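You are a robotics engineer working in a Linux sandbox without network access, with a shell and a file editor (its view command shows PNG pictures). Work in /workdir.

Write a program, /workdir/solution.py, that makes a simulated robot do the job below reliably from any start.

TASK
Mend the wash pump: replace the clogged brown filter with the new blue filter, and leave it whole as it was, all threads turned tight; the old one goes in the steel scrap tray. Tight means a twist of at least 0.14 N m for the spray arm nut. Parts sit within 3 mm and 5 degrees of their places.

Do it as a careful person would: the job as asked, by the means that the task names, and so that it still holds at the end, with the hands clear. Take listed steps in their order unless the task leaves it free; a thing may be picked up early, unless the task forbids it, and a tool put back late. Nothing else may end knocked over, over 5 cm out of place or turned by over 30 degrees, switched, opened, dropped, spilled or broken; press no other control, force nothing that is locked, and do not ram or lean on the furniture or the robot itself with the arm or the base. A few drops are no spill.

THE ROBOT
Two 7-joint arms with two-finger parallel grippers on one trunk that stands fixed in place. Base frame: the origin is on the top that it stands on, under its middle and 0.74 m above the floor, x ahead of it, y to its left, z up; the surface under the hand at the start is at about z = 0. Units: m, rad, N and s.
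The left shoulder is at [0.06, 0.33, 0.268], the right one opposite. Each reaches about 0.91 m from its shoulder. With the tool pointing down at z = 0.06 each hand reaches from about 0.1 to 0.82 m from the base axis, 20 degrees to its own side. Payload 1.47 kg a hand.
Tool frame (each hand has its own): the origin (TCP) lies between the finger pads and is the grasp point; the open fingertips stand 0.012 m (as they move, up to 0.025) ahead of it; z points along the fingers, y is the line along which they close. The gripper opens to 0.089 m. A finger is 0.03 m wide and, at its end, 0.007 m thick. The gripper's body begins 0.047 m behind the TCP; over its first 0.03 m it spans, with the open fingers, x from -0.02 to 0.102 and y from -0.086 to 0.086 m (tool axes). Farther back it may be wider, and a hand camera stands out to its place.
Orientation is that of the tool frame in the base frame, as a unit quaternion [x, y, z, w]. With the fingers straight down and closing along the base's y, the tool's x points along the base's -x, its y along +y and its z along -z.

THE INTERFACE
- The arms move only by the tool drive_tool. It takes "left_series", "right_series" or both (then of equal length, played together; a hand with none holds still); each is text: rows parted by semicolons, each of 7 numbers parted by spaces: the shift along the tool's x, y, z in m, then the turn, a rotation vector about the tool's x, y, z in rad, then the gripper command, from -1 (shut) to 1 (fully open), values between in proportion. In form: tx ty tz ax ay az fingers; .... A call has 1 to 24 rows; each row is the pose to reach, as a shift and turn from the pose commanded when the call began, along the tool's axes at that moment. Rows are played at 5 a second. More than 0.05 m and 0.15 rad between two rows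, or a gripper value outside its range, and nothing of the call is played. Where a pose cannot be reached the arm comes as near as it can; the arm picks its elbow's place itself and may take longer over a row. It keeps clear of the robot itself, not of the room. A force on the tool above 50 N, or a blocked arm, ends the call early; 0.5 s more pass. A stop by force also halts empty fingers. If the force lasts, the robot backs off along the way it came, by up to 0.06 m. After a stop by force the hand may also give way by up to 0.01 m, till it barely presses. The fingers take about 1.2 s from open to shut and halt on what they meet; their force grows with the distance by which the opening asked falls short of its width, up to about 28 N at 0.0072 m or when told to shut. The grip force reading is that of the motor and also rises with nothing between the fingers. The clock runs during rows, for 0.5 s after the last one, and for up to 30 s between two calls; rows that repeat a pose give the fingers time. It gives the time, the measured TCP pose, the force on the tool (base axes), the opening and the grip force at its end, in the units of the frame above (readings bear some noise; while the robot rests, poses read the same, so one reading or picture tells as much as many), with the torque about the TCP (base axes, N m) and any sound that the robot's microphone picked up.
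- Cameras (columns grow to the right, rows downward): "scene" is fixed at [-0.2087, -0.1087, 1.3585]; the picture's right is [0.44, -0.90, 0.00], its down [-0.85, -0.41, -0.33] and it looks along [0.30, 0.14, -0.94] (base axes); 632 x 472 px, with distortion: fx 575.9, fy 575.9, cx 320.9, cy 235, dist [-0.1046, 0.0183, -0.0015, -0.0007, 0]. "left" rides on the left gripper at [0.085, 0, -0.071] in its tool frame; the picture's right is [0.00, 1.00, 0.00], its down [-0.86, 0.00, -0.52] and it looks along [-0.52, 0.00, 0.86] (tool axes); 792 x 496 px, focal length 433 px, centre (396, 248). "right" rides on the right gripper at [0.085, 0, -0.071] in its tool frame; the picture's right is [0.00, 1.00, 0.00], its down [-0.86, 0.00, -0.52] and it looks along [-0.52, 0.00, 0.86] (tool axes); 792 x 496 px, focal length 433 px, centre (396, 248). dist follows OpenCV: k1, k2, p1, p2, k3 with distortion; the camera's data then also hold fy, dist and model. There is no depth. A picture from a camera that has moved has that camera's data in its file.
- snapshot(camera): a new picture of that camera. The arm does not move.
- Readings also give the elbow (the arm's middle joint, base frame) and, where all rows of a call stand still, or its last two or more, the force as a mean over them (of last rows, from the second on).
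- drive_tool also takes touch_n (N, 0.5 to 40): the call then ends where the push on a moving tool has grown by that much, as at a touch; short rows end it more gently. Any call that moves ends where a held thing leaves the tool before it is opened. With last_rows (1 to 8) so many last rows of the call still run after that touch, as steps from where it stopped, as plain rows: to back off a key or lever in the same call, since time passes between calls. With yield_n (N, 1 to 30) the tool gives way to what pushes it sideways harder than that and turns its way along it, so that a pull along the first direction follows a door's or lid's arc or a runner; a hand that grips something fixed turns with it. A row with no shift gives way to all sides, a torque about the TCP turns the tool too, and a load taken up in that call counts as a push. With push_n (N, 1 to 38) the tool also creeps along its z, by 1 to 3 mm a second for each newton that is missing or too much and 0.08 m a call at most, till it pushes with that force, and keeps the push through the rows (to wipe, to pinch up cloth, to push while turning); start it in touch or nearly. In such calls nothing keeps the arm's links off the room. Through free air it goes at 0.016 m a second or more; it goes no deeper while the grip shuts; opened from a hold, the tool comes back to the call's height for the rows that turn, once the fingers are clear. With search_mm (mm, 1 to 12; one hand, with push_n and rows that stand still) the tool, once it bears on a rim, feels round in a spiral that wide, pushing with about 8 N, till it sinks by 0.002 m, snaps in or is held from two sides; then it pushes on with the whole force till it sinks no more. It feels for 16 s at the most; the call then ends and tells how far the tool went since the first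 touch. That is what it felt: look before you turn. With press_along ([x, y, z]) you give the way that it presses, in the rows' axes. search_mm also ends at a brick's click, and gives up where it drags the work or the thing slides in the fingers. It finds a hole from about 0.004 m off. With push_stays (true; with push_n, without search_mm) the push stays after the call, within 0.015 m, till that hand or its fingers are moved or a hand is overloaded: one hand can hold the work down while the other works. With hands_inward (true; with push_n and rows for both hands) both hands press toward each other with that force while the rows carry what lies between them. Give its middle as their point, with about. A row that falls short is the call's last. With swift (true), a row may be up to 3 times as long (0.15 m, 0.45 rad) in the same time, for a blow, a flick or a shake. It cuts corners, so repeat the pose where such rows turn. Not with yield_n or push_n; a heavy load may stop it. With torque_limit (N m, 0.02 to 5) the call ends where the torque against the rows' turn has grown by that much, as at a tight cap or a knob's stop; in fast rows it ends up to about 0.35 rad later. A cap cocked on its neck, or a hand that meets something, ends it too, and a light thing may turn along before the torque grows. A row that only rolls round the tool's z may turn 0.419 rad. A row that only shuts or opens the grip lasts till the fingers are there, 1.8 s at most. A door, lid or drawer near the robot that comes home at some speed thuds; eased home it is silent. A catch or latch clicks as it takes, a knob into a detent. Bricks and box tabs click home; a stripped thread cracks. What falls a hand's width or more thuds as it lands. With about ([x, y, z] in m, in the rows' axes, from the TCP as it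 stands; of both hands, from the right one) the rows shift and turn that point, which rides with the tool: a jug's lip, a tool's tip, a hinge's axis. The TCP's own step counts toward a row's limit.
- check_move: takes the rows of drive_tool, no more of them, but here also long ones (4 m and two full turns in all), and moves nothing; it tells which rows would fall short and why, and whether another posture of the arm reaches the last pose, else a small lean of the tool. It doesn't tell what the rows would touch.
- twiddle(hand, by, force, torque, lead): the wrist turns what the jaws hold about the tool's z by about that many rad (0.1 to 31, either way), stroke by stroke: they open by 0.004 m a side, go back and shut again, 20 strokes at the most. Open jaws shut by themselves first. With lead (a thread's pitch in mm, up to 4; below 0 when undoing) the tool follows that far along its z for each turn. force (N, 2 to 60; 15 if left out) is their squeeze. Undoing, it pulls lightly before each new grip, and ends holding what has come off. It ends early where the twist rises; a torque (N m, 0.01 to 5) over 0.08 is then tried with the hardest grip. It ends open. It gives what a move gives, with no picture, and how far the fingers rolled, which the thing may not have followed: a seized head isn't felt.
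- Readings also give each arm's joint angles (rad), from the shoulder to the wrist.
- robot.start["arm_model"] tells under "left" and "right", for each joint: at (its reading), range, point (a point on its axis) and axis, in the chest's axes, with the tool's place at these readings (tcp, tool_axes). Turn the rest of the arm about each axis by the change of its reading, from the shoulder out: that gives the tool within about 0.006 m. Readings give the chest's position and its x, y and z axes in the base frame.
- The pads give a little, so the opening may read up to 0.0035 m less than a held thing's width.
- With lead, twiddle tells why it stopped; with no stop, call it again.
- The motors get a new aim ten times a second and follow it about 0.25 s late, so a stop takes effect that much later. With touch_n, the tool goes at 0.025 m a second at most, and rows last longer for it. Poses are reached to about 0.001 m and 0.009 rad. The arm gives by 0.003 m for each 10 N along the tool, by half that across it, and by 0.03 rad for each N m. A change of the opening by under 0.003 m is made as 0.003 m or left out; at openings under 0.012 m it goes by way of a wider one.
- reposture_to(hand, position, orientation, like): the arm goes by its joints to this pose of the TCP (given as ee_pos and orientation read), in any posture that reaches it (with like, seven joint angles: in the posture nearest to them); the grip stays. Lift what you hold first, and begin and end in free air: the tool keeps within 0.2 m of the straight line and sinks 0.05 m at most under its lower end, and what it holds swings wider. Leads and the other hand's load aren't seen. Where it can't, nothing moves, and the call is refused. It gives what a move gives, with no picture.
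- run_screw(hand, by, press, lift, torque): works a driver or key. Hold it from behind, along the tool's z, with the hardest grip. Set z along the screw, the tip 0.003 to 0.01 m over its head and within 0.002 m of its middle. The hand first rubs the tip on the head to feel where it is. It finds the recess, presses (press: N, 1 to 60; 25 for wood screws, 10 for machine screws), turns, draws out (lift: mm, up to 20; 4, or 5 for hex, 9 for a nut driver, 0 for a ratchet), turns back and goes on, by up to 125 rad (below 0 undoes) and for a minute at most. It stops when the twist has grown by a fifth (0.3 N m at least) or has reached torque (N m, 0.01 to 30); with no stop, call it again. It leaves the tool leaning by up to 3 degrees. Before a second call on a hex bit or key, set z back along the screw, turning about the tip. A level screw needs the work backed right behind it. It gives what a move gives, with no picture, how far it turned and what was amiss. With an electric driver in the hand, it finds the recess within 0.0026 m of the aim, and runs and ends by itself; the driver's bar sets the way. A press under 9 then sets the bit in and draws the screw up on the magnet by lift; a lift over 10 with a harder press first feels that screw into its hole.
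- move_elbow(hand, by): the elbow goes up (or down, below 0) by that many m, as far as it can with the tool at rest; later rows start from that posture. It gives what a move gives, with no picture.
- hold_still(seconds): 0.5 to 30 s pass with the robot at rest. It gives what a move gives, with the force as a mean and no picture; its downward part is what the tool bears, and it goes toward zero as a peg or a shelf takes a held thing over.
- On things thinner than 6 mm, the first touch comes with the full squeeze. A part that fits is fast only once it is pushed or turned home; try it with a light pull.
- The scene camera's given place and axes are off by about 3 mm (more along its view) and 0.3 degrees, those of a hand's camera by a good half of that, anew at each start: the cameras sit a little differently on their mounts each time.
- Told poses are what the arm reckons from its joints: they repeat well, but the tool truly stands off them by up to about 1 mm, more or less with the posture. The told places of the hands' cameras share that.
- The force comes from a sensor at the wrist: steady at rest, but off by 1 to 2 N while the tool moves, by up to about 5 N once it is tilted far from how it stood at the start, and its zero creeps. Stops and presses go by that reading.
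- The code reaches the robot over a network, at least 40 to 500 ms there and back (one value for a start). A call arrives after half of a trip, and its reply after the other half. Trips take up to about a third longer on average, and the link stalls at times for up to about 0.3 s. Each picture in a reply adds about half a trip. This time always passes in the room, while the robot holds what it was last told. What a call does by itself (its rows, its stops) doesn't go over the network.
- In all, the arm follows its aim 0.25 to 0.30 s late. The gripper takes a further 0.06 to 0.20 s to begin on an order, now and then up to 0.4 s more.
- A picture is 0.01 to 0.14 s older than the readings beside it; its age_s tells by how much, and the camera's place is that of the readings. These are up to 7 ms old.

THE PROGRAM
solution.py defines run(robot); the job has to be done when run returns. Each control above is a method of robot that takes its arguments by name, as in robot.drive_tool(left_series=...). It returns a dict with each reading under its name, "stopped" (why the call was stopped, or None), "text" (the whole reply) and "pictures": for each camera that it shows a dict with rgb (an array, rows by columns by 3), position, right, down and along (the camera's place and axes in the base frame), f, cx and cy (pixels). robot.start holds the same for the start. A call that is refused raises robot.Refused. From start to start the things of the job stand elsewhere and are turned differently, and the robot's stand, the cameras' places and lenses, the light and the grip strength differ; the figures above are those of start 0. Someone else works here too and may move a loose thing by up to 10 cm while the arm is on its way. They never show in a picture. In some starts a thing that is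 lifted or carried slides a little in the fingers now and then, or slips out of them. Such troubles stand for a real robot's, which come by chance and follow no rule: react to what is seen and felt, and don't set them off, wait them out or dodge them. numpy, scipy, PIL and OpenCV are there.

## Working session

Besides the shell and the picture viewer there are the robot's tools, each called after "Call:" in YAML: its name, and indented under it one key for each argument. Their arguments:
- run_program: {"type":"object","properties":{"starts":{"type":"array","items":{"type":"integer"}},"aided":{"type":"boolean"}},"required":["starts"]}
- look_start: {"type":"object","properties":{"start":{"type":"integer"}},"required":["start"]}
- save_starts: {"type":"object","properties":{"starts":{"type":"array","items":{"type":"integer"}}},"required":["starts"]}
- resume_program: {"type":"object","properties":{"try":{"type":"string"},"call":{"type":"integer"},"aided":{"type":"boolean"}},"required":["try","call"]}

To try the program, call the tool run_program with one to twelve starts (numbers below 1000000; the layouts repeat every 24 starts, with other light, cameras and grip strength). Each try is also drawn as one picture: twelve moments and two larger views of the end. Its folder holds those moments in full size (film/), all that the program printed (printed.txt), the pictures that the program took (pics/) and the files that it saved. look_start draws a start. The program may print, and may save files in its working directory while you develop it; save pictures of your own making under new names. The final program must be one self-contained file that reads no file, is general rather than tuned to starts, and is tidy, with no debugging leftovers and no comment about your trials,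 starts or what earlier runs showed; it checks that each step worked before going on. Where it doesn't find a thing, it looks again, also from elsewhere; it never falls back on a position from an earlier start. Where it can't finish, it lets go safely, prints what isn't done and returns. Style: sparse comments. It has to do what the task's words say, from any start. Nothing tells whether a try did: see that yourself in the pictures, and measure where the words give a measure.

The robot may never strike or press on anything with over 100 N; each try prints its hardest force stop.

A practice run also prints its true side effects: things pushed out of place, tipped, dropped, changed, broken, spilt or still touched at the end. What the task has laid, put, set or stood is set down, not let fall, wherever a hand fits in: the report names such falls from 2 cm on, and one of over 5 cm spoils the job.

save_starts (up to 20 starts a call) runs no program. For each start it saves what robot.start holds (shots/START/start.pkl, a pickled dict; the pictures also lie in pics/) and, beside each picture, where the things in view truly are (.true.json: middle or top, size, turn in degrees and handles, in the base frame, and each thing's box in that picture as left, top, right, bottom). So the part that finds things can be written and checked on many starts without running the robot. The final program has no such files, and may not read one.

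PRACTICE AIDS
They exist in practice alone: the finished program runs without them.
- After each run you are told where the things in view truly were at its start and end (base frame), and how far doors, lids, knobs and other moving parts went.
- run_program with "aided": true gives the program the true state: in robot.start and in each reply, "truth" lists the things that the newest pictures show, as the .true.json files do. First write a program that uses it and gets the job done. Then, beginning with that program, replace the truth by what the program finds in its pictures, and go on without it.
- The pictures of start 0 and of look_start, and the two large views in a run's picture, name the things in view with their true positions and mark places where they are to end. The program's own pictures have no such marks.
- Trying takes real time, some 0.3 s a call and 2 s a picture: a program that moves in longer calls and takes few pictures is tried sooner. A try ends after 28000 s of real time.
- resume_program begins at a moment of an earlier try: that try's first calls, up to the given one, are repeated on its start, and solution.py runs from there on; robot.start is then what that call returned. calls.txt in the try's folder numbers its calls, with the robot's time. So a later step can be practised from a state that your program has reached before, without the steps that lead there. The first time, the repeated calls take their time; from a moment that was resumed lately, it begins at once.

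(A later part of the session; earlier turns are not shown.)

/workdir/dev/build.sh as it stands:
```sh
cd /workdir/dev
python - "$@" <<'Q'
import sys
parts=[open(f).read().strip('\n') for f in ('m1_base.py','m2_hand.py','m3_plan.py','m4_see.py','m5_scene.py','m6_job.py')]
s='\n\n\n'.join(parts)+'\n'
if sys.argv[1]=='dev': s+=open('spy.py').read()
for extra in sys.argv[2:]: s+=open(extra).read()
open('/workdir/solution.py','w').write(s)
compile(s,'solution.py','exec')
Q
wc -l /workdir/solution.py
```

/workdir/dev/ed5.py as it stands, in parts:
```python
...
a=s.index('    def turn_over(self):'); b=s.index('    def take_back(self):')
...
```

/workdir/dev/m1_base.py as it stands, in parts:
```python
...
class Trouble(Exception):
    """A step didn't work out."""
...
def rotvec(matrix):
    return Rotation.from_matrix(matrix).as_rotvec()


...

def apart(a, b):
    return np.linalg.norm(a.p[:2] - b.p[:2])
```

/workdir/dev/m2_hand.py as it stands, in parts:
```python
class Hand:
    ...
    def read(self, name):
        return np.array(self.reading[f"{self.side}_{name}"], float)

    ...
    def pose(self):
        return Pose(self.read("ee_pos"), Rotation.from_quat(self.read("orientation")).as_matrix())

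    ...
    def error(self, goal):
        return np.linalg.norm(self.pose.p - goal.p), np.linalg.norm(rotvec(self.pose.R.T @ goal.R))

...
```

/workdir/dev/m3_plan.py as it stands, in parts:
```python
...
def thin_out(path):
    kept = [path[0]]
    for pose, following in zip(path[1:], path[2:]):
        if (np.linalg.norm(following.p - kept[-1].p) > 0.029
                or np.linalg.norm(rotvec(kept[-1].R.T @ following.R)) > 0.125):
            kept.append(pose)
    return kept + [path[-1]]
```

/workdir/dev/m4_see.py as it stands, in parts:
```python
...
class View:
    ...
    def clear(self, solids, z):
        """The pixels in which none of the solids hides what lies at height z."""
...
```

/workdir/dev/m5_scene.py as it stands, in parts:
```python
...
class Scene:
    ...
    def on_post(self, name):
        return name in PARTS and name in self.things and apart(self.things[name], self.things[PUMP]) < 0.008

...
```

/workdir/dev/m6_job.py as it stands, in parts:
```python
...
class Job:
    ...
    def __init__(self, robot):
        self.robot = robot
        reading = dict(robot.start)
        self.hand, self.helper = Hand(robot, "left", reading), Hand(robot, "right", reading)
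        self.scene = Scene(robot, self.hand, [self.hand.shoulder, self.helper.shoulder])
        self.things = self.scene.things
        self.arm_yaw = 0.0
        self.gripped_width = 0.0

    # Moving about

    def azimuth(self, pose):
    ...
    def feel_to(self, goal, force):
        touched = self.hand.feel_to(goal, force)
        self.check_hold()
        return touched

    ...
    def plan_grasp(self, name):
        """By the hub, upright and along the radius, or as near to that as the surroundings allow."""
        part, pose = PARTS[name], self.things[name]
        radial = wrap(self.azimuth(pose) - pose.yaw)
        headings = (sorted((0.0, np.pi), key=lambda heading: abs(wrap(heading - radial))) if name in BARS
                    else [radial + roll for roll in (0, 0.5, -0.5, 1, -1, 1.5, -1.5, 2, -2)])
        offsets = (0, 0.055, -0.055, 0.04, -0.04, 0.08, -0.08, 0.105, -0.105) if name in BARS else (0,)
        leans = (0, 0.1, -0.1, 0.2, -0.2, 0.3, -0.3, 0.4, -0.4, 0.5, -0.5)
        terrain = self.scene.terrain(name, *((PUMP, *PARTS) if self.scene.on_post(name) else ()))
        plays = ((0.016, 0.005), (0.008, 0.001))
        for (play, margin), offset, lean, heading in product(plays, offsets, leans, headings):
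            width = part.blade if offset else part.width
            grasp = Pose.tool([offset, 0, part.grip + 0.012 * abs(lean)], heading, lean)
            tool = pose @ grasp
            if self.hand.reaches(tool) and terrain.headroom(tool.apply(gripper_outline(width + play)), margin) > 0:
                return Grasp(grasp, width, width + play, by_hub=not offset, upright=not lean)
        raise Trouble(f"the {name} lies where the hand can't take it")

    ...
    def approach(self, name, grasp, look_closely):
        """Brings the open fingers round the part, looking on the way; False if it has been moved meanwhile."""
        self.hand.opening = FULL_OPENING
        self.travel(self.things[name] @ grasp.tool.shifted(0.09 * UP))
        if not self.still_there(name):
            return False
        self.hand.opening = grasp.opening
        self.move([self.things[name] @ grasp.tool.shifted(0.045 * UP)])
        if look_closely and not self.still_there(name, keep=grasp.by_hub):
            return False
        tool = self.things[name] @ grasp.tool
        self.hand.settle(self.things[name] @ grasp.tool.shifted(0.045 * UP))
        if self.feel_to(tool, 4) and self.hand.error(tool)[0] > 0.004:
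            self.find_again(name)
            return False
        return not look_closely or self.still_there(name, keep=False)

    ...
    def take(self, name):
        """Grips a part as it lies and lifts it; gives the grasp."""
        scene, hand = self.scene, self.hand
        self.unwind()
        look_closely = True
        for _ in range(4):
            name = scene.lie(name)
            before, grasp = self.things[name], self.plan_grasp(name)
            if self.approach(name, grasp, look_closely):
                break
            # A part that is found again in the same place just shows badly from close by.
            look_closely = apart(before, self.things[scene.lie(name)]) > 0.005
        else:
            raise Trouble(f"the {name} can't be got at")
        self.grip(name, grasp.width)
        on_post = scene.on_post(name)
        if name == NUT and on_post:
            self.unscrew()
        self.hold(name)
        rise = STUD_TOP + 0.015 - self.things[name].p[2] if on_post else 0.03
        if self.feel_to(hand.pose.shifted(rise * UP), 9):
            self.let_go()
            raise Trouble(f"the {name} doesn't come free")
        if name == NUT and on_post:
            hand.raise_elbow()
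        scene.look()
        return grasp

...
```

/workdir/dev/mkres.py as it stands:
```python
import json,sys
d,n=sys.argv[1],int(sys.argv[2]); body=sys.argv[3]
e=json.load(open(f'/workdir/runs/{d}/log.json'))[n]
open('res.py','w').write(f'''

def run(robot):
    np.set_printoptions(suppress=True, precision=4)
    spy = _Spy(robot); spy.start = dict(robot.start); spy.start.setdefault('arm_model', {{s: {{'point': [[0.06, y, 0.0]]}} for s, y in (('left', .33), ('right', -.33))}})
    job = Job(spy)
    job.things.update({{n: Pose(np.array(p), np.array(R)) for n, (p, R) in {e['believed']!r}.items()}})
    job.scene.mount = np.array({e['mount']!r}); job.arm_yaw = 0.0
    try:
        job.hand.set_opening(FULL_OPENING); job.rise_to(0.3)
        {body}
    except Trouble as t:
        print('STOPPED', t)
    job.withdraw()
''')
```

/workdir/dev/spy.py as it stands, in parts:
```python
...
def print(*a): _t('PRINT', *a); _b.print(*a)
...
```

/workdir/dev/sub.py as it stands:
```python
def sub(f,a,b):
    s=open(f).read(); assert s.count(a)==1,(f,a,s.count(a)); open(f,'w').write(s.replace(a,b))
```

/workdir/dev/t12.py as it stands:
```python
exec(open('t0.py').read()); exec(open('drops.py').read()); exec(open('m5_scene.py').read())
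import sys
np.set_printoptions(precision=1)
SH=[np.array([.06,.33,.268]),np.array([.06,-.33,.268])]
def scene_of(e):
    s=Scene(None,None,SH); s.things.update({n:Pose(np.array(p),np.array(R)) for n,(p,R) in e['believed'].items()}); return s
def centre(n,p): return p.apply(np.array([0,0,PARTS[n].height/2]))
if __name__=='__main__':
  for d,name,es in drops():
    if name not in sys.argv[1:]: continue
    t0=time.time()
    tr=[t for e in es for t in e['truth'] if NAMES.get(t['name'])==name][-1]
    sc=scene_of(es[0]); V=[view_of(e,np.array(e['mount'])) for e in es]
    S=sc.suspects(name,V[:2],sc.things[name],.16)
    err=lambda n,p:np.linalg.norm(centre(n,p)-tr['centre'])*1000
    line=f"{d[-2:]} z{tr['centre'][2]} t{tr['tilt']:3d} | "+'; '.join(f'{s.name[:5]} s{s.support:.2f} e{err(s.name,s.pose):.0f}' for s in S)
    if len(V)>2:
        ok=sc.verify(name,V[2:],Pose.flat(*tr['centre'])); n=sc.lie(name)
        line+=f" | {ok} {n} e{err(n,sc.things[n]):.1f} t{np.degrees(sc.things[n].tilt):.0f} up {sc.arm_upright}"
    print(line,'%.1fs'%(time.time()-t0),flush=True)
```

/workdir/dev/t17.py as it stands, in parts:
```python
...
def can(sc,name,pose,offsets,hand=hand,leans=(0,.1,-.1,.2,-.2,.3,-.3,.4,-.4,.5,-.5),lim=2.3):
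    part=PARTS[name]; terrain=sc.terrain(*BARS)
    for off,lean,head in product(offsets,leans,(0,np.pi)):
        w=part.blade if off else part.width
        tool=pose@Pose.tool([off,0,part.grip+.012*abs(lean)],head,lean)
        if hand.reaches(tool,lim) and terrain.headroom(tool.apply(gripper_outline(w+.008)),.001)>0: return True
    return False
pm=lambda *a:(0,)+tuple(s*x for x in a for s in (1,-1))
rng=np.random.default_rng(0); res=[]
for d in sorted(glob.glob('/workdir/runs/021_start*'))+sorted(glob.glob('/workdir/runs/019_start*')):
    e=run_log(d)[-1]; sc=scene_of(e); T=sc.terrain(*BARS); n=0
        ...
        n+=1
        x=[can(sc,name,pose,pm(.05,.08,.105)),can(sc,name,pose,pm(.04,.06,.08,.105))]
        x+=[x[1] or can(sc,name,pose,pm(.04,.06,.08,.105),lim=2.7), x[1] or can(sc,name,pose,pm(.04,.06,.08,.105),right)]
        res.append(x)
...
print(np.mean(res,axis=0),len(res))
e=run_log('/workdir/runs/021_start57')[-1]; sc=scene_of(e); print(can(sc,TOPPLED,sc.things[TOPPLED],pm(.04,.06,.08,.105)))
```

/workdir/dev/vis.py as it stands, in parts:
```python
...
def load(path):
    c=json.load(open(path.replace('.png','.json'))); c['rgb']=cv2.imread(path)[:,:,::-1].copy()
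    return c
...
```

Call:
run_program:
  starts: [68,69,70,71,72,73,74,75]
  aided: true

```text
start 68: the program ran to its end; ended at 1338 s after 674 calls; force stops 0; side effects: none; picture: runs/026_start68/film.png
truly, at the start (base frame, m): blue filter middle [0.163, 0.484, 0.015], turned 123.0 degrees; white spray arm middle [0.17, 0.15, 0.087], turned -90.0 degrees; spray arm nut middle [0.17, 0.15, 0.11], turned -90.0 degrees; clogged brown filter middle [0.17, 0.15, 0.061], turned -90.0 degrees; pump scrap top [0.2, -0.16, 0.004], turned -90.0 degrees; leaflet middle [0.447, 0.041, 0.133], turned -93.0 degrees; wash pump middle [0.17, 0.141, 0.057], turned -90.0 degrees
truly, at the end (base frame, m): blue filter middle [0.301, 0.511, 0.015], turned 82.0 degrees; white spray arm middle [0.352, 0.391, 0.011], turned 14.0 degrees; spray arm nut middle [0.251, 0.0, 0.01], turned -79.0 degrees; clogged brown filter middle [0.201, -0.162, 0.019], turned -114.0 degrees; pump scrap top [0.2, -0.16, 0.004], turned -90.0 degrees; steel scrap tray middle [0.2, -0.16, 0.011], turned -90.0 degrees
Trying again: the spray arm slipped out of the fingers.
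found again spray arm [0.23   0.228  0.0523] err [-1.  -1.   0.3] yaw 0.2 tilt 0.0/0 up
Trying again: the spray arm slipped out of the fingers.
found again spray arm [0.2085 0.1886 0.0521] err [-0.5 -0.4  2.1] yaw -0.4 tilt 0.0/2 up
found again spray arm [0.3598 0.3597 0.    ] err [-0.2 -0.3  0. ] yaw -0.1 tilt 0.0/0 up
Trying again: the spray arm slipped out of the fingers.
found again spray arm [0.2853 0.2938 0.    ] err [-0.7 -1.2  0. ] yaw -0.1 tilt 0.0/180 DOWN
turned over
found again spray arm [0.3505 0.3905 0.    ] err [-0.5 -0.5  0. ] yaw 0.0 tilt 0.0/0 up
Trying again: the spray arm slipped out of the fingers.
found again toppled spray arm [0.2357 0.234  0.0517] err [-0.6 -1.9  0.1] yaw -0.3 tilt 14.6/90 DOWN
found again toppled spray arm [0.3521 0.3873 0.    ] err [-1.  -2.5 -0.1] yaw -0.7 tilt 6.2/90 DOWN
turned over
found again spray arm [0.3509 0.3903 0.    ] err [-0.1 -0.7  0. ] yaw 0.2 tilt 0.0/0 up
Trying again: the brown filter slipped out of the fingers.
found again brown filter [ 0.2005 -0.0885  0.017 ] err [-0.4 -0.9 -0.4] yaw -0.0 tilt 12.8/12 up
Trying again: the blue filter slipped out of the fingers.
found again blue filter [0.2566 0.3053 0.0352] err [-0.3 -0.3 -0.4] yaw -0.0 tilt 16.9/17 up
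Trying again: the blue filter slipped out of the fingers.
found again blue filter [0.2529 0.2483 0.0438] err [-0.4 -0.1 -1.2] yaw -0.0 tilt 42.9/43 up
found again blue filter [0.2529 0.2484 0.044 ] err [-0.3  0.1 -1.1] yaw -0.0 tilt 43.2/43 up

start 69: the program ran to its end; ended at 580 s after 248 calls; force stops 0; side effects: none; picture: runs/026_start69/film.png
truly, at the start (base frame, m): blue filter middle [0.294, 0.394, 0.015], turned 69.0 degrees; white spray arm middle [0.17, 0.15, 0.087], turned -90.0 degrees; spray arm nut middle [0.17, 0.15, 0.11], turned -90.0 degrees; clogged brown filter middle [0.17, 0.15, 0.061], turned -90.0 degrees; pump scrap top [0.2, -0.16, 0.004], turned -90.0 degrees; leaflet middle [0.52, 0.093, 0.133], turned -86.0 degrees; wash pump middle [0.17, 0.141, 0.057], turned -90.0 degrees; steel scrap tray middle [0.2, -0.16, 0.011], turned -90.0 degrees
truly, at the end (base frame, m): blue filter middle [0.294, 0.394, 0.015], turned 69.0 degrees; white spray arm middle [0.264, 0.143, 0.021], turned -93.0 degrees; spray arm nut middle [0.31, 0.1, 0.01], turned -38.0 degrees; clogged brown filter middle [0.17, 0.15, 0.061], turned -90.0 degrees; pump scrap top [0.2, -0.16, 0.004], turned -90.0 degrees; wash pump middle [0.17, 0.141, 0.057], turned -90.0 degrees; leaflet middle [0.52, 0.093, 0.133], turned -86.0 degrees; steel scrap tray middle [0.2, -0.16, 0.011], turned -90.0 degrees
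Trying again: the spray arm slipped out of the fingers.
found again toppled spray arm [0.2658 0.1446 0.    ] err [ 0.7 -0.5 -0.1] yaw -0.0 tilt 6.5/90 DOWN
Trying again: the toppled spray arm lies where the hand can't take it.
found again toppled spray arm [0.2658 0.1447 0.    ] err [ 0.8 -0.4 -0.1] yaw -0.0 tilt 6.5/90 DOWN
Trying again: the toppled spray arm lies where the hand can't take it.
found again toppled spray arm [0.2659 0.1448 0.    ] err [ 0.8 -0.3 -0.1] yaw -0.0 tilt 6.5/90 DOWN
Trying again: the toppled spray arm lies where the hand can't take it.
found again toppled spray arm [0.2657 0.145  0.    ] err [ 0.7 -0.1 -0.1] yaw -0.0 tilt 6.3/90 DOWN
Trying again: the toppled spray arm lies where the hand can't take it.
found again toppled spray arm [0.2659 0.1447 0.    ] err [ 0.8 -0.4 -0.1] yaw 0.0 tilt 6.6/90 DOWN
Trying again: the toppled spray arm lies where the hand can't take it.
found again toppled spray arm [0.2655 0.1447 0.    ] err [ 0.6 -0.5 -0.1] yaw -0.1 tilt 6.4/90 DOWN
Trying again: the toppled spray arm lies where the hand can't take it.
found again toppled spray arm [0.2657 0.1448 0.    ] err [ 0.7 -0.4 -0.1] yaw -0.0 tilt 6.6/90 DOWN
STOPPED the toppled spray arm lies where the hand can't take it

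start 70: the program ran to its end; ended at 706 s after 418 calls; force stops 0; side effects: none; picture: runs/026_start70/film.png
truly, at the start (base frame, m): white spray arm middle [0.17, 0.15, 0.087], turned -90.0 degrees; spray arm nut middle [0.17, 0.15, 0.11], turned -90.0 degrees; clogged brown filter middle [0.17, 0.15, 0.061], turned -90.0 degrees; pump scrap top [0.2, -0.16, 0.004], turned -90.0 degrees; leaflet middle [0.436, 0.254, 0.133], turned -77.0 degrees; wash pump middle [0.17, 0.141, 0.057], turned -90.0 degrees
truly, at the end (base frame, m): blue filter middle [0.281, 0.569, 0.015], turned 171.0 degrees; white spray arm middle [0.371, -0.052, 0.011], turned -60.0 degrees; spray arm nut middle [0.28, 0.0, 0.01], turned -83.0 degrees; clogged brown filter middle [0.201, -0.161, 0.019], turned -105.0 degrees; pump scrap top [0.2, -0.16, 0.004], turned -90.0 degrees; leaflet middle [0.436, 0.254, 0.133], turned -77.0 degrees; steel scrap tray middle [0.2, -0.16, 0.011], turned -90.0 degrees
Trying again: the spray arm slipped out of the fingers.
found again spray arm [0.2072 0.1046 0.0523] err [0.2 0.6 2.3] yaw -0.3 tilt 0.0/1 up
Trying again: the spray arm slipped out of the fingers.
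found again spray arm [0.2109 0.1053 0.0523] err [-0.1  0.3  1.3] yaw 0.0 tilt 0.0/0 up
Trying again: the spray arm slipped out of the fingers.
found again spray arm [0.2136 0.1042 0.0522] err [-0.4  0.2  0.2] yaw -0.6 tilt 0.0/0 up
Trying again: the spray arm slipped out of the fingers.
found again spray arm [0.2128 0.1035 0.0524] err [-0.2  0.5  0.4] yaw -0.1 tilt 0.0/0 up
Trying again: the brown filter slipped out of the fingers.
found again brown filter [0.1712 0.1436 0.1001] err [-0.1  0.4 -2. ] yaw -0.0 tilt 58.0/60 up
Trying again: the blue filter slipped out of the fingers.
found again blue filter [0.2257 0.3159 0.0176] err [0.3 1.2 0. ] yaw 0.0 tilt 16.0/16 up
Trying again: the blue filter slipped out of the fingers.
found again blue filter [0.2193 0.2133 0.0523] err [-0.7  0.3  0.3] yaw -0.0 tilt 0.0/0 up

start 71: the program ran to its end; ended at 718 s after 431 calls; force stops 0; side effects: none; picture: runs/026_start71/film.png
truly, at the start (base frame, m): blue filter middle [0.295, 0.428, 0.015], turned -53.0 degrees; white spray arm middle [0.17, 0.15, 0.087], turned -90.0 degrees; spray arm nut middle [0.17, 0.15, 0.11], turned -90.0 degrees; clogged brown filter middle [0.17, 0.15, 0.061], turned -90.0 degrees; pump scrap top [0.2, -0.16, 0.004], turned -90.0 degrees; leaflet middle [0.523, 0.196, 0.133], turned -96.0 degrees; wash pump middle [0.17, 0.141, 0.057], turned -90.0 degrees
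truly, at the end (base frame, m): blue filter middle [0.342, 0.28, 0.015], turned -27.0 degrees; white spray arm middle [0.321, -0.001, 0.011], turned -75.0 degrees; spray arm nut middle [0.31, 0.159, 0.01], turned -35.0 degrees; clogged brown filter middle [0.199, -0.161, 0.019], turned -106.0 degrees; pump scrap top [0.2, -0.16, 0.004], turned -90.0 degrees; leaflet middle [0.523, 0.196, 0.133], turned -96.0 degrees; wash pump middle [0.17, 0.141, 0.057], turned -90.0 degrees; steel scrap tray middle [0.2, -0.16, 0.011], turned -90.0 degrees
Trying again: the spray arm slipped out of the fingers.
found again spray arm [0.1696 0.1504 0.0759] err [-0.4  0.4 -0.1] yaw -0.3 tilt 0.0/0 up
Trying again: the spray arm slipped out of the fingers.
found again spray arm [0.2347 0.0761 0.0515] err [-0.3  0.1 -0.5] yaw 0.0 tilt 0.0/0 up
Trying again: the spray arm slipped out of the fingers.
found again spray arm [0.2237 0.0859 0.052 ] err [-0.3  0.9 -0. ] yaw -0.7 tilt 0.0/0 up
Trying again: the spray arm slipped out of the fingers.
found again spray arm [0.224  0.0855 0.0516] err [-0.   0.5 -0.4] yaw -0.6 tilt 0.0/0 up
Trying again: the brown filter slipped out of the fingers.
found again brown filter [ 0.2053 -0.0613  0.0196] err [-0.7  0.7 -1.3] yaw -0.0 tilt 19.2/19 up
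Trying again: the blue filter slipped out of the fingers.
found again blue filter [0.3175 0.3131 0.    ] err [-0.5  0.1  0. ] yaw 0.0 tilt 0.0/0 up
Trying again: the blue filter slipped out of the fingers.
found again blue filter [0.3601 0.1847 0.0118] err [-0.2  0.7 -0.5] yaw -0.0 tilt 11.1/11 up

start 72: the program ran to its end; ended at 806 s after 450 calls; force stops 0; side effects: none; picture: runs/026_start72/film.png
truly, at the start (base frame, m): blue filter middle [0.314, 0.475, 0.015], turned 3.0 degrees; white spray arm middle [0.17, 0.15, 0.087], turned -90.0 degrees; spray arm nut middle [0.17, 0.15, 0.11], turned -90.0 degrees; clogged brown filter middle [0.17, 0.15, 0.061], turned -90.0 degrees; pump scrap top [0.2, -0.16, 0.004], turned -90.0 degrees; leaflet middle [0.488, 0.163, 0.133], turned -91.0 degrees; wash pump middle [0.17, 0.141, 0.057], turned -90.0 degrees
truly, at the end (base frame, m): blue filter middle [0.3, 0.329, 0.015], turned 4.0 degrees; white spray arm middle [0.211, 0.591, 0.011], turned 46.0 degrees; spray arm nut middle [0.302, 0.019, 0.01], turned -83.0 degrees; clogged brown filter middle [0.2, -0.161, 0.019], turned -103.0 degrees; pump scrap top [0.2, -0.16, 0.004], turned -90.0 degrees; leaflet middle [0.488, 0.163, 0.133], turned -91.0 degrees; wash pump middle [0.17, 0.142, 0.057], turned -90.0 degrees; steel scrap tray middle [0.2, -0.16, 0.011], turned -90.0 degrees
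Trying again: the spray arm slipped out of the fingers.
found again spray arm [0.2157 0.21   0.0526] err [-0.3  0.   0.6] yaw -0.1 tilt 0.0/0 up
Trying again: the spray arm slipped out of the fingers.
found again spray arm [0.214  0.2091 0.0523] err [0.  0.1 0.3] yaw -0.1 tilt 0.0/0 up
Trying again: the spray arm slipped out of the fingers.
found again spray arm [0.2124 0.2084 0.0527] err [ 0.4 -0.6  0.7] yaw 0.0 tilt 0.0/0 up
Trying again: the spray arm slipped out of the fingers.
found again spray arm [0.2133 0.2088 0.0521] err [ 0.3 -0.2  0.1] yaw -0.1 tilt 0.0/0 up
Trying again: the brown filter slipped out of the fingers.
found again brown filter [0.1854 0.0715 0.0525] err [0.4 0.5 0.5] yaw -0.0 tilt 0.0/0 up
found again blue filter [0.2544 0.4184 0.    ] err [ 0.4 -0.6  0. ] yaw -0.0 tilt 0.0/0 up
Trying again: the blue filter slipped out of the fingers.
found again blue filter [0.2397 0.2182 0.0523] err [-0.3 -0.8  0.3] yaw 0.0 tilt 0.0/0 up
Trying again: the blue filter slipped out of the fingers.
found again blue filter [0.2995 0.1866 0.0285] err [ 0.2 -0.3 -0.1] yaw 0.0 tilt 26.4/27 up

start 73: the program ran to its end; ended at 1199 s after 637 calls; force stops 0; side effects: none; picture: runs/026_start73/film.png
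truly, at the start (base frame, m): blue filter middle [0.143, 0.475, 0.015], turned 95.0 degrees; white spray arm middle [0.17, 0.15, 0.087], turned -90.0 degrees; spray arm nut middle [0.17, 0.15, 0.11], turned -90.0 degrees; clogged brown filter middle [0.17, 0.15, 0.061], turned -90.0 degrees; pump scrap top [0.2, -0.16, 0.004], turned -90.0 degrees; leaflet middle [0.475, 0.137, 0.133], turned -90.0 degrees; wash pump middle [0.17, 0.141, 0.057], turned -90.0 degrees; steel scrap tray middle [0.2, -0.16, 0.011], turned -90.0 degrees
truly, at the end (base frame, m): blue filter middle [0.24, 0.573, 0.015], turned 82.0 degrees; white spray arm middle [0.332, 0.473, 0.011], turned 45.0 degrees; spray arm nut middle [0.28, -0.001, 0.01], turned -77.0 degrees; clogged brown filter middle [0.2, -0.161, 0.019], turned -102.0 degrees; pump scrap top [0.2, -0.16, 0.004], turned -90.0 degrees; steel scrap tray middle [0.2, -0.16, 0.011], turned -90.0 degrees
Trying again: the spray arm slipped out of the fingers.
found again toppled spray arm [0.1973 0.1772 0.0496] err [-2.7 -1.1 -1.5] yaw -0.0 tilt 6.1/88 DOWN
found again toppled spray arm [0.3511 0.4284 0.    ] err [-1.  -3.4 -0.1] yaw 0.5 tilt 5.7/90 DOWN
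turned over
found again spray arm [0.3306 0.4694 0.    ] err [-1.4 -2.6  0. ] yaw 0.2 tilt 0.0/0 up
Trying again: the spray arm slipped out of the fingers.
found again spray arm [0.2559 0.2739 0.    ] err [-2.1 -1.1  0. ] yaw -0.3 tilt 0.0/0 up
found again spray arm [0.3504 0.4593 0.    ] err [-1.6 -2.7  0. ] yaw 0.2 tilt 0.0/0 up
Trying again: the spray arm slipped out of the fingers.
found again spray arm [0.1984 0.1852 0.0513] err [-1.6 -0.8  1.3] yaw 0.1 tilt 0.0/2 up
found again spray arm [0.3425 0.4521 0.    ] err [-1.5 -2.9  0. ] yaw 0.4 tilt 0.0/0 up
Trying again: the spray arm slipped out of the fingers.
found again spray arm [0.2147 0.1986 0.0522] err [-2.3 -1.4  0.2] yaw 0.0 tilt 0.0/0 up
found again spray arm [0.3398 0.4484 0.    ] err [-2.2 -2.6  0. ] yaw 0.6 tilt 0.0/0 up
Trying again: the brown filter slipped out of the fingers.
found again brown filter [0.1763 0.0712 0.0518] err [-1.7  0.2 -0.2] yaw -0.0 tilt 0.0/0 up
Trying again: the blue filter slipped out of the fingers.
found again blue filter [0.2506 0.2993 0.0277] err [-2.4 -1.2  0.2] yaw -0.0 tilt 26.1/26 up
Trying again: the blue filter slipped out of the fingers.
found again blue filter [0.2484 0.3031 0.0271] err [-2.6 -1.5 -0.3] yaw -0.0 tilt 25.5/25 up

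start 74: the program ran to its end; ended at 977 s after 527 calls; force stops 0; side effects: none; picture: runs/026_start74/film.png
truly, at the start (base frame, m): blue filter middle [0.324, 0.421, 0.015], turned 3.0 degrees; white spray arm middle [0.17, 0.15, 0.087], turned -90.0 degrees; spray arm nut middle [0.17, 0.15, 0.11], turned -90.0 degrees; clogged brown filter middle [0.17, 0.15, 0.061], turned -90.0 degrees; pump scrap top [0.2, -0.16, 0.004], turned -90.0 degrees; leaflet middle [0.497, 0.098, 0.133], turned -100.0 degrees; wash pump middle [0.17, 0.141, 0.057], turned -90.0 degrees; steel scrap tray middle [0.2, -0.16, 0.011], turned -90.0 degrees
truly, at the end (base frame, m): blue filter middle [0.271, 0.551, 0.015], turned 14.0 degrees; white spray arm middle [0.329, 0.15, 0.011], turned -90.0 degrees; spray arm nut middle [0.289, -0.002, 0.01], turned -84.0 degrees; clogged brown filter middle [0.2, -0.162, 0.019], turned -102.0 degrees; pump scrap top [0.2, -0.16, 0.004], turned -90.0 degrees; steel scrap tray middle [0.2, -0.16, 0.011], turned -90.0 degrees
Trying again: the spray arm slipped out of the fingers.
found again spray arm [0.2113 0.1283 0.0518] err [ 1.3 -1.7  1.8] yaw 0.4 tilt 0.0/2 up
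found again spray arm [0.3403 0.1991 0.    ] err [ 1.3 -0.9  0. ] yaw -0.1 tilt 0.0/0 up
Trying again: the spray arm slipped out of the fingers.
found again spray arm [0.3253 0.1604 0.    ] err [ 0.3 -1.6  0. ] yaw -0.1 tilt 0.0/180 DOWN
turned over
found again spray arm [0.3306 0.1491 0.    ] err [ 0.6 -1.9  0. ] yaw 0.2 tilt 0.0/0 up
Trying again: the spray arm slipped out of the fingers.
found again spray arm [0.3146 0.1296 0.    ] err [ 0.6 -1.4  0. ] yaw -0.1 tilt 0.0/0 up
Trying again: the spray arm slipped out of the fingers.
found again spray arm [0.2254 0.1181 0.0525] err [ 0.4 -0.9  0.5] yaw 0.3 tilt 0.0/0 up
Trying again: the brown filter slipped out of the fingers.
found again brown filter [ 0.2149 -0.0092  0.0353] err [ 0.8 -1.2 -1.2] yaw -0.0 tilt 33.4/34 up
Trying again: the blue filter slipped out of the fingers.
found again blue filter [0.3285 0.1604 0.0221] err [ 1.5 -0.6  0.1] yaw 0.0 tilt 0.0/0 up
Trying again: the blue filter slipped out of the fingers.
found again blue filter [0.3271 0.16   0.0224] err [ 1.1 -1.   0.4] yaw 0.0 tilt 0.0/0 up

start 75: the program ran to its end; ended at 993 s after 564 calls; force stops 0; side effects: none; picture: runs/026_start75/film.png
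truly, at the start (base frame, m): blue filter middle [0.218, 0.409, 0.015], turned 82.0 degrees; white spray arm middle [0.17, 0.15, 0.087], turned -90.0 degrees; spray arm nut middle [0.17, 0.15, 0.11], turned -90.0 degrees; clogged brown filter middle [0.17, 0.15, 0.061], turned -90.0 degrees; leaflet middle [0.464, 0.213, 0.133], turned -86.0 degrees; wash pump middle [0.17, 0.141, 0.057], turned -90.0 degrees; steel scrap tray middle [0.2, -0.16, 0.011], turned -90.0 degrees
truly, at the end (base frame, m): blue filter middle [0.38, -0.1, 0.015], turned 7.0 degrees; white spray arm middle [0.292, 0.53, 0.011], turned 0.0 degrees; spray arm nut middle [0.289, 0.001, 0.01], turned -78.0 degrees; clogged brown filter middle [0.201, -0.161, 0.019], turned -103.0 degrees; pump scrap top [0.2, -0.16, 0.004], turned -90.0 degrees; steel scrap tray middle [0.2, -0.16, 0.011], turned -90.0 degrees; leaflet middle [0.464, 0.213, 0.133], turned -86.0 degrees; wash pump middle [0.17, 0.141, 0.057], turned -90.0 degrees
Trying again: the spray arm slipped out of the fingers.
found again spray arm [0.261  0.2899 0.    ] err [-0.  -1.1 -1. ] yaw -0.2 tilt 0.0/179 DOWN
found again spray arm [0.1905 0.5989 0.    ] err [-0.5 -1.1  0. ] yaw -0.5 tilt 0.0/180 DOWN
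turned over
found again spray arm [0.1906 0.6007 0.    ] err [-0.4 -0.3  0. ] yaw 0.1 tilt 0.0/0 up
Trying again: the spray arm slipped out of the fingers.
found again spray arm [0.2305 0.2462 0.0516] err [-0.5  0.2 -0.4] yaw -0.4 tilt 0.0/0 up
Trying again: the spray arm slipped out of the fingers.
found again spray arm [0.2296 0.2467 0.0516] err [-0.4 -0.3 -0.4] yaw -0.3 tilt 0.0/0 up
Trying again: the spray arm slipped out of the fingers.
found again spray arm [0.2288 0.2468 0.0516] err [-0.2 -0.2 -0.4] yaw -0.2 tilt 0.0/0 up
Trying again: the spray arm slipped out of the fingers.
found again spray arm [0.228  0.2464 0.0517] err [-0.  -0.6 -0.3] yaw -0.1 tilt 0.0/0 up
Trying again: the brown filter slipped out of the fingers.
found again brown filter [0.1824 0.0717 0.052 ] err [-0.6 -0.3 -0. ] yaw -0.0 tilt 0.0/0 up
Trying again: the blue filter slipped out of the fingers.
found again blue filter [0.2351 0.2363 0.0522] err [ 0.1 -0.7  0.2] yaw -0.0 tilt 0.0/0 up
Trying again: the blue filter slipped out of the fingers.
found again blue filter [0.2312 0.222  0.0519] err [-0.8 -1.  -0.1] yaw -0.0 tilt 0.0/0 up
```

```bash
cd /workdir/dev && python - <<'E'
s=open('t17.py').read()
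s=s.replace("x=[can(sc,name,pose,pm(.05,.08,.105)),can(sc,name,pose,pm(.04,.06,.08,.105))]","x=[can(sc,name,pose,pm(.055,.04,.08,.105)),can(sc,name,pose,pm(.055,.04,.08,.1,.115))]")
s=s.replace("x+=[x[1] or can(sc,name,pose,pm(.04,.06,.08,.105),lim=2.7), x[1] or can(sc,name,pose,pm(.04,.06,.08,.105),right)]","x+=[x[1] or can(sc,name,pose,pm(.055,.04,.08,.1,.115),leans=(.6,-.6,.7,-.7)), x[1] or can(sc,name,pose,pm(.055,.04,.08,.1,.115),right)]")
s=s.replace("021_start57')[-1]","026_start69')[-1]").replace("pm(.04,.06,.08,.105)))","pm(.055,.04,.08,.1,.115)))").replace("n<60","n<150")
s=s.replace("sorted(glob.glob('/workdir/runs/021_start*'))+sorted(glob.glob('/workdir/runs/019_start*'))","sorted(glob.glob('/workdir/runs/021_start*'))+sorted(glob.glob('/workdir/runs/025_start6[1345]'))")
open('t23.py','w').write(s)
E
python t23.py | tail -40
```

```text
start26 spray arm [0.199 0.319 0.   ] 134 [False, False, True, True]
start37 spray arm [0.2   0.316 0.   ] 136 [False, False, True, True]
start37 toppled spray arm [0.15  0.354 0.   ] 137 [False, False, True, True]
start50 spray arm [0.371 0.101 0.   ] 78 [False, False, False, False]
start53 spray arm [0.4   0.135 0.   ] 96 [False, False, False, False]
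start56 spray arm [0.334 0.113 0.   ] 94 [False, False, True, False]
start57 spray arm [0.148 0.356 0.   ] 143 [False, False, False, False]
start63 spray arm [0.173 0.355 0.   ] 137 [False, False, True, True]
start64 toppled spray arm [0.188 0.325 0.   ] 136 [False, False, True, True]
start64 spray arm [0.208 0.308 0.   ] 140 [False, False, True, True]
start64 spray arm [0.222 0.293 0.   ] 127 [False, False, True, True]
start64 spray arm [0.174 0.349 0.   ] 128 [False, False, True, True]
start64 spray arm [0.282 0.146 0.   ] 103 [False, False, False, False]
start64 spray arm [0.333 0.269 0.   ] 177 [False, False, False, True]
start64 spray arm [ 0.066 -0.06   0.   ] 8 [False, False, False, False]
start64 spray arm [0.217 0.289 0.   ] 142 [False, False, False, True]
[0.982 0.989 0.995 0.996] 1500
True
```

```bash
cd /workdir/dev && python - <<'E'
from sub import sub
sub('m6_job.py',"0.08, -0.08, 0.105, -0.105) if name","0.08, -0.08, 0.1, -0.1, 0.115, -0.115) if name")
E
python mkres.py 026_start69 $(python - <<'E'
import json
L=json.load(open('/workdir/runs/026_start69/log.json'))
print(next(i for i,e in enumerate(L) if 'find_again' in e['name']))
E
) "job.scene.mark_bare(job.sweep(False)); job.find_again(ARM); job.transfer(ARM, job.seat); job.transfer(NUT, job.screw_on)" && bash build.sh dev res.py; grep -n slipped ../runs/026_start69/trace.txt
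```

```text
1530 /workdir/solution.py
74: 140  249.5 PRINT Trying again: the spray arm slipped out of the fingers.
```

Call:
resume_program:
  try: "026_start69"
  call: 140
  aided: true

```text
start 69: the program ran to its end; ended at 1442 s after 513 calls; force stops 0; side effects: none; picture: runs/027_start69/film.png
truly, at the start (base frame, m): blue filter middle [0.294, 0.394, 0.015], turned 69.0 degrees; white spray arm middle [0.17, 0.15, 0.087], turned -90.0 degrees; spray arm nut middle [0.17, 0.15, 0.11], turned -90.0 degrees; clogged brown filter middle [0.17, 0.15, 0.061], turned -90.0 degrees; pump scrap top [0.2, -0.16, 0.004], turned -90.0 degrees; leaflet middle [0.52, 0.093, 0.133], turned -86.0 degrees; wash pump middle [0.17, 0.141, 0.057], turned -90.0 degrees; steel scrap tray middle [0.2, -0.16, 0.011], turned -90.0 degrees
truly, at the end (base frame, m): white spray arm middle [0.17, 0.15, 0.087], turned -90.0 degrees; spray arm nut middle [0.17, 0.15, 0.11], turned -55.0 degrees; clogged brown filter middle [0.17, 0.15, 0.061], turned -90.0 degrees; pump scrap top [0.2, -0.16, 0.004], turned -90.0 degrees; wash pump middle [0.17, 0.142, 0.057], turned -90.0 degrees; leaflet middle [0.52, 0.093, 0.133], turned -86.0 degrees; steel scrap tray middle [0.2, -0.16, 0.011], turned -90.0 degrees
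found again toppled spray arm [0.2659 0.1448 0.    ] err [ 0.8 -0.3 -0.1] yaw -0.0 tilt 6.5/90 DOWN
found again toppled spray arm [0.2657 0.1447 0.    ] err [ 0.7 -0.4 -0.1] yaw -0.0 tilt 6.5/90 DOWN
found again toppled spray arm [0.2656 0.1448 0.    ] err [ 0.6 -0.4 -0.1] yaw -0.0 tilt 6.4/90 DOWN
found again toppled spray arm [0.2658 0.1447 0.    ] err [ 0.8 -0.4 -0.1] yaw -0.0 tilt 6.4/90 DOWN
found again toppled spray arm [0.2658 0.1448 0.    ] err [ 0.6 -0.3 -0.1] yaw -0.0 tilt 6.6/90 DOWN
Trying again: the toppled spray arm can't be got at.
found again toppled spray arm [0.2658 0.1447 0.    ] err [ 0.8 -0.5 -0.1] yaw -0.0 tilt 6.5/90 DOWN
found again toppled spray arm [0.2659 0.1449 0.    ] err [ 0.8 -0.2 -0.1] yaw -0.0 tilt 6.4/90 DOWN
found again toppled spray arm [0.2659 0.1446 0.    ] err [ 0.7 -0.5 -0.1] yaw -0.0 tilt 6.6/90 DOWN
found again toppled spray arm [0.2657 0.1446 0.    ] err [ 0.7 -0.5 -0.1] yaw -0.0 tilt 6.5/90 DOWN
found again toppled spray arm [0.2657 0.1447 0.    ] err [ 0.7 -0.4 -0.1] yaw -0.0 tilt 6.5/90 DOWN
Trying again: the toppled spray arm can't be got at.
found again toppled spray arm [0.266  0.1446 0.    ] err [ 0.9 -0.5 -0.1] yaw -0.0 tilt 6.6/90 DOWN
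found again toppled spray arm [ 0.3493 -0.0694  0.    ] err [ 0.1  0.3 -0.1] yaw 0.1 tilt 6.2/90 DOWN
turned over
found again spray arm [0.2715 0.5512 0.    ] err [-0.5  0.2  0. ] yaw 0.1 tilt 0.0/0 up
found again spray arm [0.347  0.5612 0.    ] err [-1.   0.2  0. ] yaw 0.5 tilt 0.0/0 up
```

```bash
cd /workdir && grep -vE "^ {10}|look d.*views_from|suspects" runs/027_start69/trace.txt | cut -c1-160 | head -75;  grep -E "approach" runs/027_start69/calls2.txt | grep stopped | cut -c1-300
```

```text
  30  304.6 PRINT found again toppled spray arm [0.2659 0.1448 0.    ] err [ 0.8 -0.3 -0.1] yaw -0.0 tilt 6.5/90 DOWN
  30  304.6 grasp toppled spray arm [0.115 0.    0.049] tilt 0.50 0.032
  34  328.4 look d009_fetch-take-approach-still_there
  34  328.4     yes toppled spray arm sup 0.86 seen 0.41 doubt 0.47 [0.2659 0.1445 0.    ] err [ 0.8 -0.7 -0.1] yaw -0.1 tilt 6.5/90
  39  334.1 look d010_fetch-take-approach-still_there
  39  334.1     yes toppled spray arm sup 0.82 seen 0.31 doubt 0.53 [0.266  0.1444 0.    ] err [ 1.  -0.8 -0.1] yaw -0.1 tilt 6.5/90
  57  378.4 PRINT found again toppled spray arm [0.2657 0.1447 0.    ] err [ 0.7 -0.4 -0.1] yaw -0.0 tilt 6.5/90 DOWN
  57  378.4 grasp toppled spray arm [0.115 0.    0.049] tilt 0.50 0.032
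  61  402.6 look d016_fetch-take-approach-still_there
  61  402.6     yes toppled spray arm sup 0.86 seen 0.41 doubt 0.46 [0.2662 0.1442 0.    ] err [ 1.1 -1.  -0.1] yaw -0.0 tilt 6.5/90
  81  449.7 PRINT found again toppled spray arm [0.2656 0.1448 0.    ] err [ 0.6 -0.4 -0.1] yaw -0.0 tilt 6.4/90 DOWN
  81  449.7 grasp toppled spray arm [0.115 0.    0.049] tilt 0.50 0.032
  85  472.4 look d022_fetch-take-approach-still_there
  85  472.4     yes toppled spray arm sup 0.86 seen 0.41 doubt 0.46 [0.266  0.1444 0.    ] err [ 1.  -0.8 -0.1] yaw -0.0 tilt 6.4/90
 104  517.7 PRINT found again toppled spray arm [0.2658 0.1447 0.    ] err [ 0.8 -0.4 -0.1] yaw -0.0 tilt 6.4/90 DOWN
 104  517.7 grasp toppled spray arm [0.115 0.    0.049] tilt 0.50 0.032
 108  538.6 look d028_fetch-take-approach-still_there
 108  538.6     yes toppled spray arm sup 0.86 seen 0.41 doubt 0.45 [0.2662 0.1445 0.    ] err [ 1.2 -0.7 -0.1] yaw -0.1 tilt 6.4/90
 128  584.5 PRINT found again toppled spray arm [0.2658 0.1448 0.    ] err [ 0.6 -0.3 -0.1] yaw -0.0 tilt 6.6/90 DOWN
 128  584.5 PRINT Trying again: the toppled spray arm can't be got at.
 143  627.8 PRINT found again toppled spray arm [0.2658 0.1447 0.    ] err [ 0.8 -0.5 -0.1] yaw -0.0 tilt 6.5/90 DOWN
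 143  627.8 grasp toppled spray arm [0.115 0.    0.049] tilt 0.50 0.032
 147  650.8 look d039_fetch-take-approach-still_there
 147  650.8     yes toppled spray arm sup 0.86 seen 0.41 doubt 0.46 [0.2663 0.1444 0.    ] err [ 1.2 -0.7 -0.1] yaw 0.0 tilt 6.5/90
 150  654.4 look d040_fetch-take-approach-still_there
 150  654.4     yes toppled spray arm sup 0.82 seen 0.31 doubt 0.54 [0.2659 0.1445 0.    ] err [ 0.9 -0.7 -0.1] yaw -0.0 tilt 6.5/90
 168  697.6 PRINT found again toppled spray arm [0.2659 0.1449 0.    ] err [ 0.8 -0.2 -0.1] yaw -0.0 tilt 6.4/90 DOWN
 168  697.6 grasp toppled spray arm [0.115 0.    0.049] tilt 0.50 0.032
 172  721.0 look d046_fetch-take-approach-still_there
 172  721.0     yes toppled spray arm sup 0.86 seen 0.41 doubt 0.45 [0.2663 0.1442 0.    ] err [ 1.3 -0.8 -0.1] yaw 0.0 tilt 6.4/90
 197  773.2 PRINT found again toppled spray arm [0.2659 0.1446 0.    ] err [ 0.7 -0.5 -0.1] yaw -0.0 tilt 6.6/90 DOWN
 197  773.2 grasp toppled spray arm [0.115 0.    0.049] tilt 0.50 0.032
 201  795.7 look d052_fetch-take-approach-still_there
 201  795.7     yes toppled spray arm sup 0.86 seen 0.41 doubt 0.45 [0.2662 0.1445 0.    ] err [ 1.1 -0.6 -0.1] yaw 0.0 tilt 6.6/90
 224  845.7 PRINT found again toppled spray arm [0.2657 0.1446 0.    ] err [ 0.7 -0.5 -0.1] yaw -0.0 tilt 6.5/90 DOWN
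 224  845.7 grasp toppled spray arm [0.115 0.    0.049] tilt 0.50 0.032
 228  867.6 look d058_fetch-take-approach-still_there
 228  867.6     yes toppled spray arm sup 0.86 seen 0.41 doubt 0.46 [0.2662 0.1445 0.    ] err [ 1.1 -0.7 -0.1] yaw -0.1 tilt 6.5/90
 250  916.7 PRINT found again toppled spray arm [0.2657 0.1447 0.    ] err [ 0.7 -0.4 -0.1] yaw -0.0 tilt 6.5/90 DOWN
 250  916.7 PRINT Trying again: the toppled spray arm can't be got at.
 265  960.4 PRINT found again toppled spray arm [0.266  0.1446 0.    ] err [ 0.9 -0.5 -0.1] yaw -0.0 tilt 6.6/90 DOWN
 265  960.4 grasp toppled spray arm [-0.115  0.     0.043] tilt 0.00 0.032
 268  975.5 look d069_fetch-take-approach-still_there
 268  975.5     yes toppled spray arm sup 0.86 seen 0.93 doubt 0.29 [ 0.2662  0.1451 -0.    ] err [ 1.  -0.  -0.1] yaw -0.1 tilt 6.6/90
 270  978.0 look d070_fetch-take-approach-still_there
 270  978.0     yes toppled spray arm sup 0.84 seen 0.59 doubt 0.28 [ 0.2656  0.1452 -0.    ] err [ 0.4  0.1 -0.1] yaw 0.1 tilt 6.6/90
 272  981.5 look d071_fetch-take-approach-still_there
 272  981.5     yes toppled spray arm sup 0.82 seen 0.31 doubt 0.48 [0.2662 0.145  0.    ] err [ 1.  -0.1 -0.1] yaw -0.4 tilt 6.6/90
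 275  986.1 look d072_fetch-take
 275  986.1 parking toppled spray arm [ 0.35 -0.07  0.  ] 105
 278  992.0 look d073_fetch-lay_down
 280  996.0 lower toppled spray arm -3.2 [ 0.2 -0.6  1.9]
 298 1033.0 PRINT found again toppled spray arm [ 0.3493 -0.0694  0.    ] err [ 0.1  0.3 -0.1] yaw 0.1 tilt 6.2/90 DOWN
 298 1033.0 grasp toppled spray arm [0.    0.    0.043] tilt 0.00 0.038
 301 1049.3 look d079_fetch-take-approach-still_there
 301 1049.3     yes toppled spray arm sup 0.92 seen 0.83 doubt 0.51 [ 0.3486 -0.0665  0.    ] err [-0.5  3.2 -0.1] yaw 0.0 tilt 6.2/90
 303 1051.8 look d080_fetch-take-approach-still_there
 303 1051.8     yes toppled spray arm sup 0.90 seen 0.83 doubt 0.52 [ 0.3481 -0.0652  0.    ] err [-1.1  4.5 -0.1] yaw 0.0 tilt 6.2/90
 308 1058.7 look d081_fetch-take-approach-still_there
 308 1058.7     yes toppled spray arm sup 0.83 seen 0.55 doubt 0.98 [ 0.3481 -0.0656  0.    ] err [-1.1  4.1 -0.1] yaw 0.1 tilt 6.2/90
 311 1063.4 look d082_fetch-take
 311 1063.4 meet [0.3188 0.3041 0.28  ]
 315 1073.0 look d083_fetch-turn_over
 329 1102.2 look d084_fetch-turn_over-roll_upright
 329 1102.2     yes spray arm sup 0.88 seen 0.90 doubt 0.58 [0.3185 0.3084 0.272 ] err [-0.5 -0.6  2. ] yaw 0.4 tilt 0.3/0
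 329 1102.2 nozzles True
 339 1130.5 PRINT turned over
 339 1130.5 parking spray arm [0.27 0.55 0.  ] 45
 342 1135.7 look d085_fetch-lay_down
 342 1135.7     grip spray arm [-1.7 -0.6 26.6] [0.2686 0.5496 0.0242] err [-1.4 -1.4  1.2] yaw -0.1 tilt 0.4/0
 344 1139.7 lower spray arm 0.2 [-0.1 -0.3  0.3]
 362 1174.6 nozzles True
 362 1174.6 PRINT found again spray arm [0.2715 0.5512 0.    ] err [-0.5  0.2  0. ] yaw 0.1 tilt 0.0/0 up
 362 1174.6 grasp spray arm [0.    0.    0.026] tilt 0.00 0.058
 365 1189.8 look d091_fetch-take-approach-still_there
40 drive_tool fetch>take>approach t=337.3 [0.2698, 0.2529, 0.0734] q=[-0.349, -0.649, 1.271, 2.857, 0.173, 0.906, 2.121] F=[-0.2, 0.1, -0.2] T=[0.1, -0.04, -0.03] w=0.0314  stopped in row 9 (left hand): the force on the tool changed by as much as was asked; the c []
64 drive_tool fetch>take>approach t=409.1 [0.2688, 0.2519, 0.0749] q=[-0.365, -0.723, 1.314, 2.855, 0.264, 0.929, 2.051] F=[-1.0, 0.0, -0.2] T=[0.11, -0.04, -0.06] w=0.0314  stopped in row 9 (left hand): the force on the tool changed by as much as was asked; the c []
87 drive_tool fetch>take>approach t=477.6 [0.27, 0.2539, 0.0721] q=[-0.407, -0.768, 1.367, 2.852, 0.33, 0.93, 1.995] F=[-0.5, -0.4, -0.3] T=[0.11, -0.06, -0.07] w=0.0314  stopped in row 10 (left hand): the force on the tool changed by as much as was asked; the  []
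111 drive_tool fetch>take>approach t=544.7 [0.2693, 0.2517, 0.0753] q=[-0.408, -0.822, 1.386, 2.843, 0.382, 0.963, 1.951] F=[-0.2, -0.1, -0.4] T=[0.1, -0.04, -0.05] w=0.0314  stopped in row 9 (left hand): the force on the tool changed by as much as was asked; the c []
151 drive_tool fetch>take>approach t=657.6 [0.2694, 0.2525, 0.0749] q=[-0.415, -0.834, 1.393, 2.841, 0.401, 0.969, 1.941] F=[-0.5, -0.5, -0.6] T=[0.1, -0.04, -0.06] w=0.0318  stopped in row 8 (left hand): the force on the tool changed by as much as was asked; the c []
180 drive_tool fetch>take>approach t=732.5 [0.2689, 0.253, 0.0738] q=[-0.417, -0.859, 1.408, 2.845, 0.433, 0.972, 1.923] F=[-0.2, 0.3, -0.4] T=[0.1, -0.03, -0.06] w=0.0326  stopped in row 8 (left hand): the force on the tool changed by as much as was asked; the c []
207 drive_tool fetch>take>approach t=805.4 [0.2689, 0.2541, 0.072] q=[-0.403, -0.813, 1.389, 2.855, 0.384, 0.941, 1.965] F=[0.0, 1.6, 1.5] T=[0.15, 0.02, -0.07] w=0.0326  stopped in row 9 (left hand): the force on the tool changed by as much as was asked; the c []
233 drive_tool fetch>take>approach t=876.1 [0.2693, 0.2526, 0.0745] q=[-0.419, -0.85, 1.4, 2.843, 0.422, 0.97, 1.929] F=[-0.1, 0.1, 0.1] T=[0.07, 0.03, -0.04] w=0.0318  stopped in row 8 (left hand): the force on the tool changed by as much as was asked; the c []
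```

```bash
cd /workdir/dev && python - <<'E'
from sub import sub
sub('m1_base.py',"""def apart(a, b):
    return np.linalg.norm(a.p[:2] - b.p[:2])""","""def apart(a, b):
    return np.linalg.norm(a.p[:2] - b.p[:2])


def difference(a, b):
    \"\"\"The distance and the angle between two poses.\"\"\"
    return np.array([np.linalg.norm(a.p - b.p), np.linalg.norm(rotvec(a.R.T @ b.R))])""")
sub('m2_hand.py',"        return np.linalg.norm(self.pose.p - goal.p), np.linalg.norm(rotvec(self.pose.R.T @ goal.R))","        return difference(self.pose, goal)")
sub('m3_plan.py',"""        if (np.linalg.norm(following.p - kept[-1].p) > 0.029
                or np.linalg.norm(rotvec(kept[-1].R.T @ following.R)) > 0.125):""","""        if any(difference(kept[-1], following) > (0.029, 0.125)):""")
sub('m6_job.py',"""        self.gripped_width = 0.0

""","""        self.gripped_width = 0.0
        self.blocked = []   # tool poses that the fingers couldn't get down to

""")
sub('m6_job.py',"""            tool = pose @ grasp
            if self.hand.reaches""","""            tool = pose @ grasp
            if any(all(difference(tool, other) < (0.012, 0.25)) for other in self.blocked):
                continue
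            if self.hand.reaches""")
sub('m6_job.py',"""        if self.feel_to(tool, 4) and self.hand.error(tool)[0] > 0.004:
""","""        if self.feel_to(tool, 4) and self.hand.error(tool)[0] > 0.004:
            if not self.scene.on_post(name):
                self.blocked.append(tool)
""")
sub('m6_job.py',"""            raise Trouble(f"the {name} can't be got at")
""","""            raise Trouble(f"the {name} can't be got at")
        self.blocked.clear()
""")
E
bash build.sh dev res.py
```

```text
1540 /workdir/solution.py
```

Call:
resume_program:
  try: "026_start69"
  call: 140
  aided: true

```text
start 69: the program ran to its end; ended at 841 s after 295 calls; force stops 0; side effects: none; picture: runs/028_start69/film.png
truly, at the start (base frame, m): blue filter middle [0.294, 0.394, 0.015], turned 69.0 degrees; white spray arm middle [0.17, 0.15, 0.087], turned -90.0 degrees; spray arm nut middle [0.17, 0.15, 0.11], turned -90.0 degrees; clogged brown filter middle [0.17, 0.15, 0.061], turned -90.0 degrees; pump scrap top [0.2, -0.16, 0.004], turned -90.0 degrees; leaflet middle [0.52, 0.093, 0.133], turned -86.0 degrees; wash pump middle [0.17, 0.141, 0.057], turned -90.0 degrees; steel scrap tray middle [0.2, -0.16, 0.011], turned -90.0 degrees
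truly, at the end (base frame, m): white spray arm middle [0.171, 0.15, 0.087], turned -90.0 degrees; spray arm nut middle [0.17, 0.15, 0.11], turned -55.0 degrees; clogged brown filter middle [0.17, 0.15, 0.061], turned -90.0 degrees; pump scrap top [0.2, -0.16, 0.004], turned -90.0 degrees; wash pump middle [0.17, 0.142, 0.057], turned -90.0 degrees; leaflet middle [0.52, 0.093, 0.133], turned -86.0 degrees; steel scrap tray middle [0.2, -0.16, 0.011], turned -90.0 degrees
found again toppled spray arm [0.2655 0.1446 0.    ] err [ 0.6 -0.6 -0.1] yaw -0.0 tilt 6.4/90 DOWN
found again toppled spray arm [0.2658 0.1447 0.    ] err [ 0.8 -0.4 -0.1] yaw -0.0 tilt 6.4/90 DOWN
found again toppled spray arm [ 0.3497 -0.0685  0.    ] err [ 0.5  0.2 -0.1] yaw -0.4 tilt 6.2/90 DOWN
turned over
found again spray arm [0.2715 0.5518 0.    ] err [-0.5 -0.2  0. ] yaw 0.1 tilt 0.0/0 up
found again spray arm [0.3473 0.5607 0.    ] err [-0.7 -0.3  0. ] yaw 0.3 tilt 0.0/0 up
```

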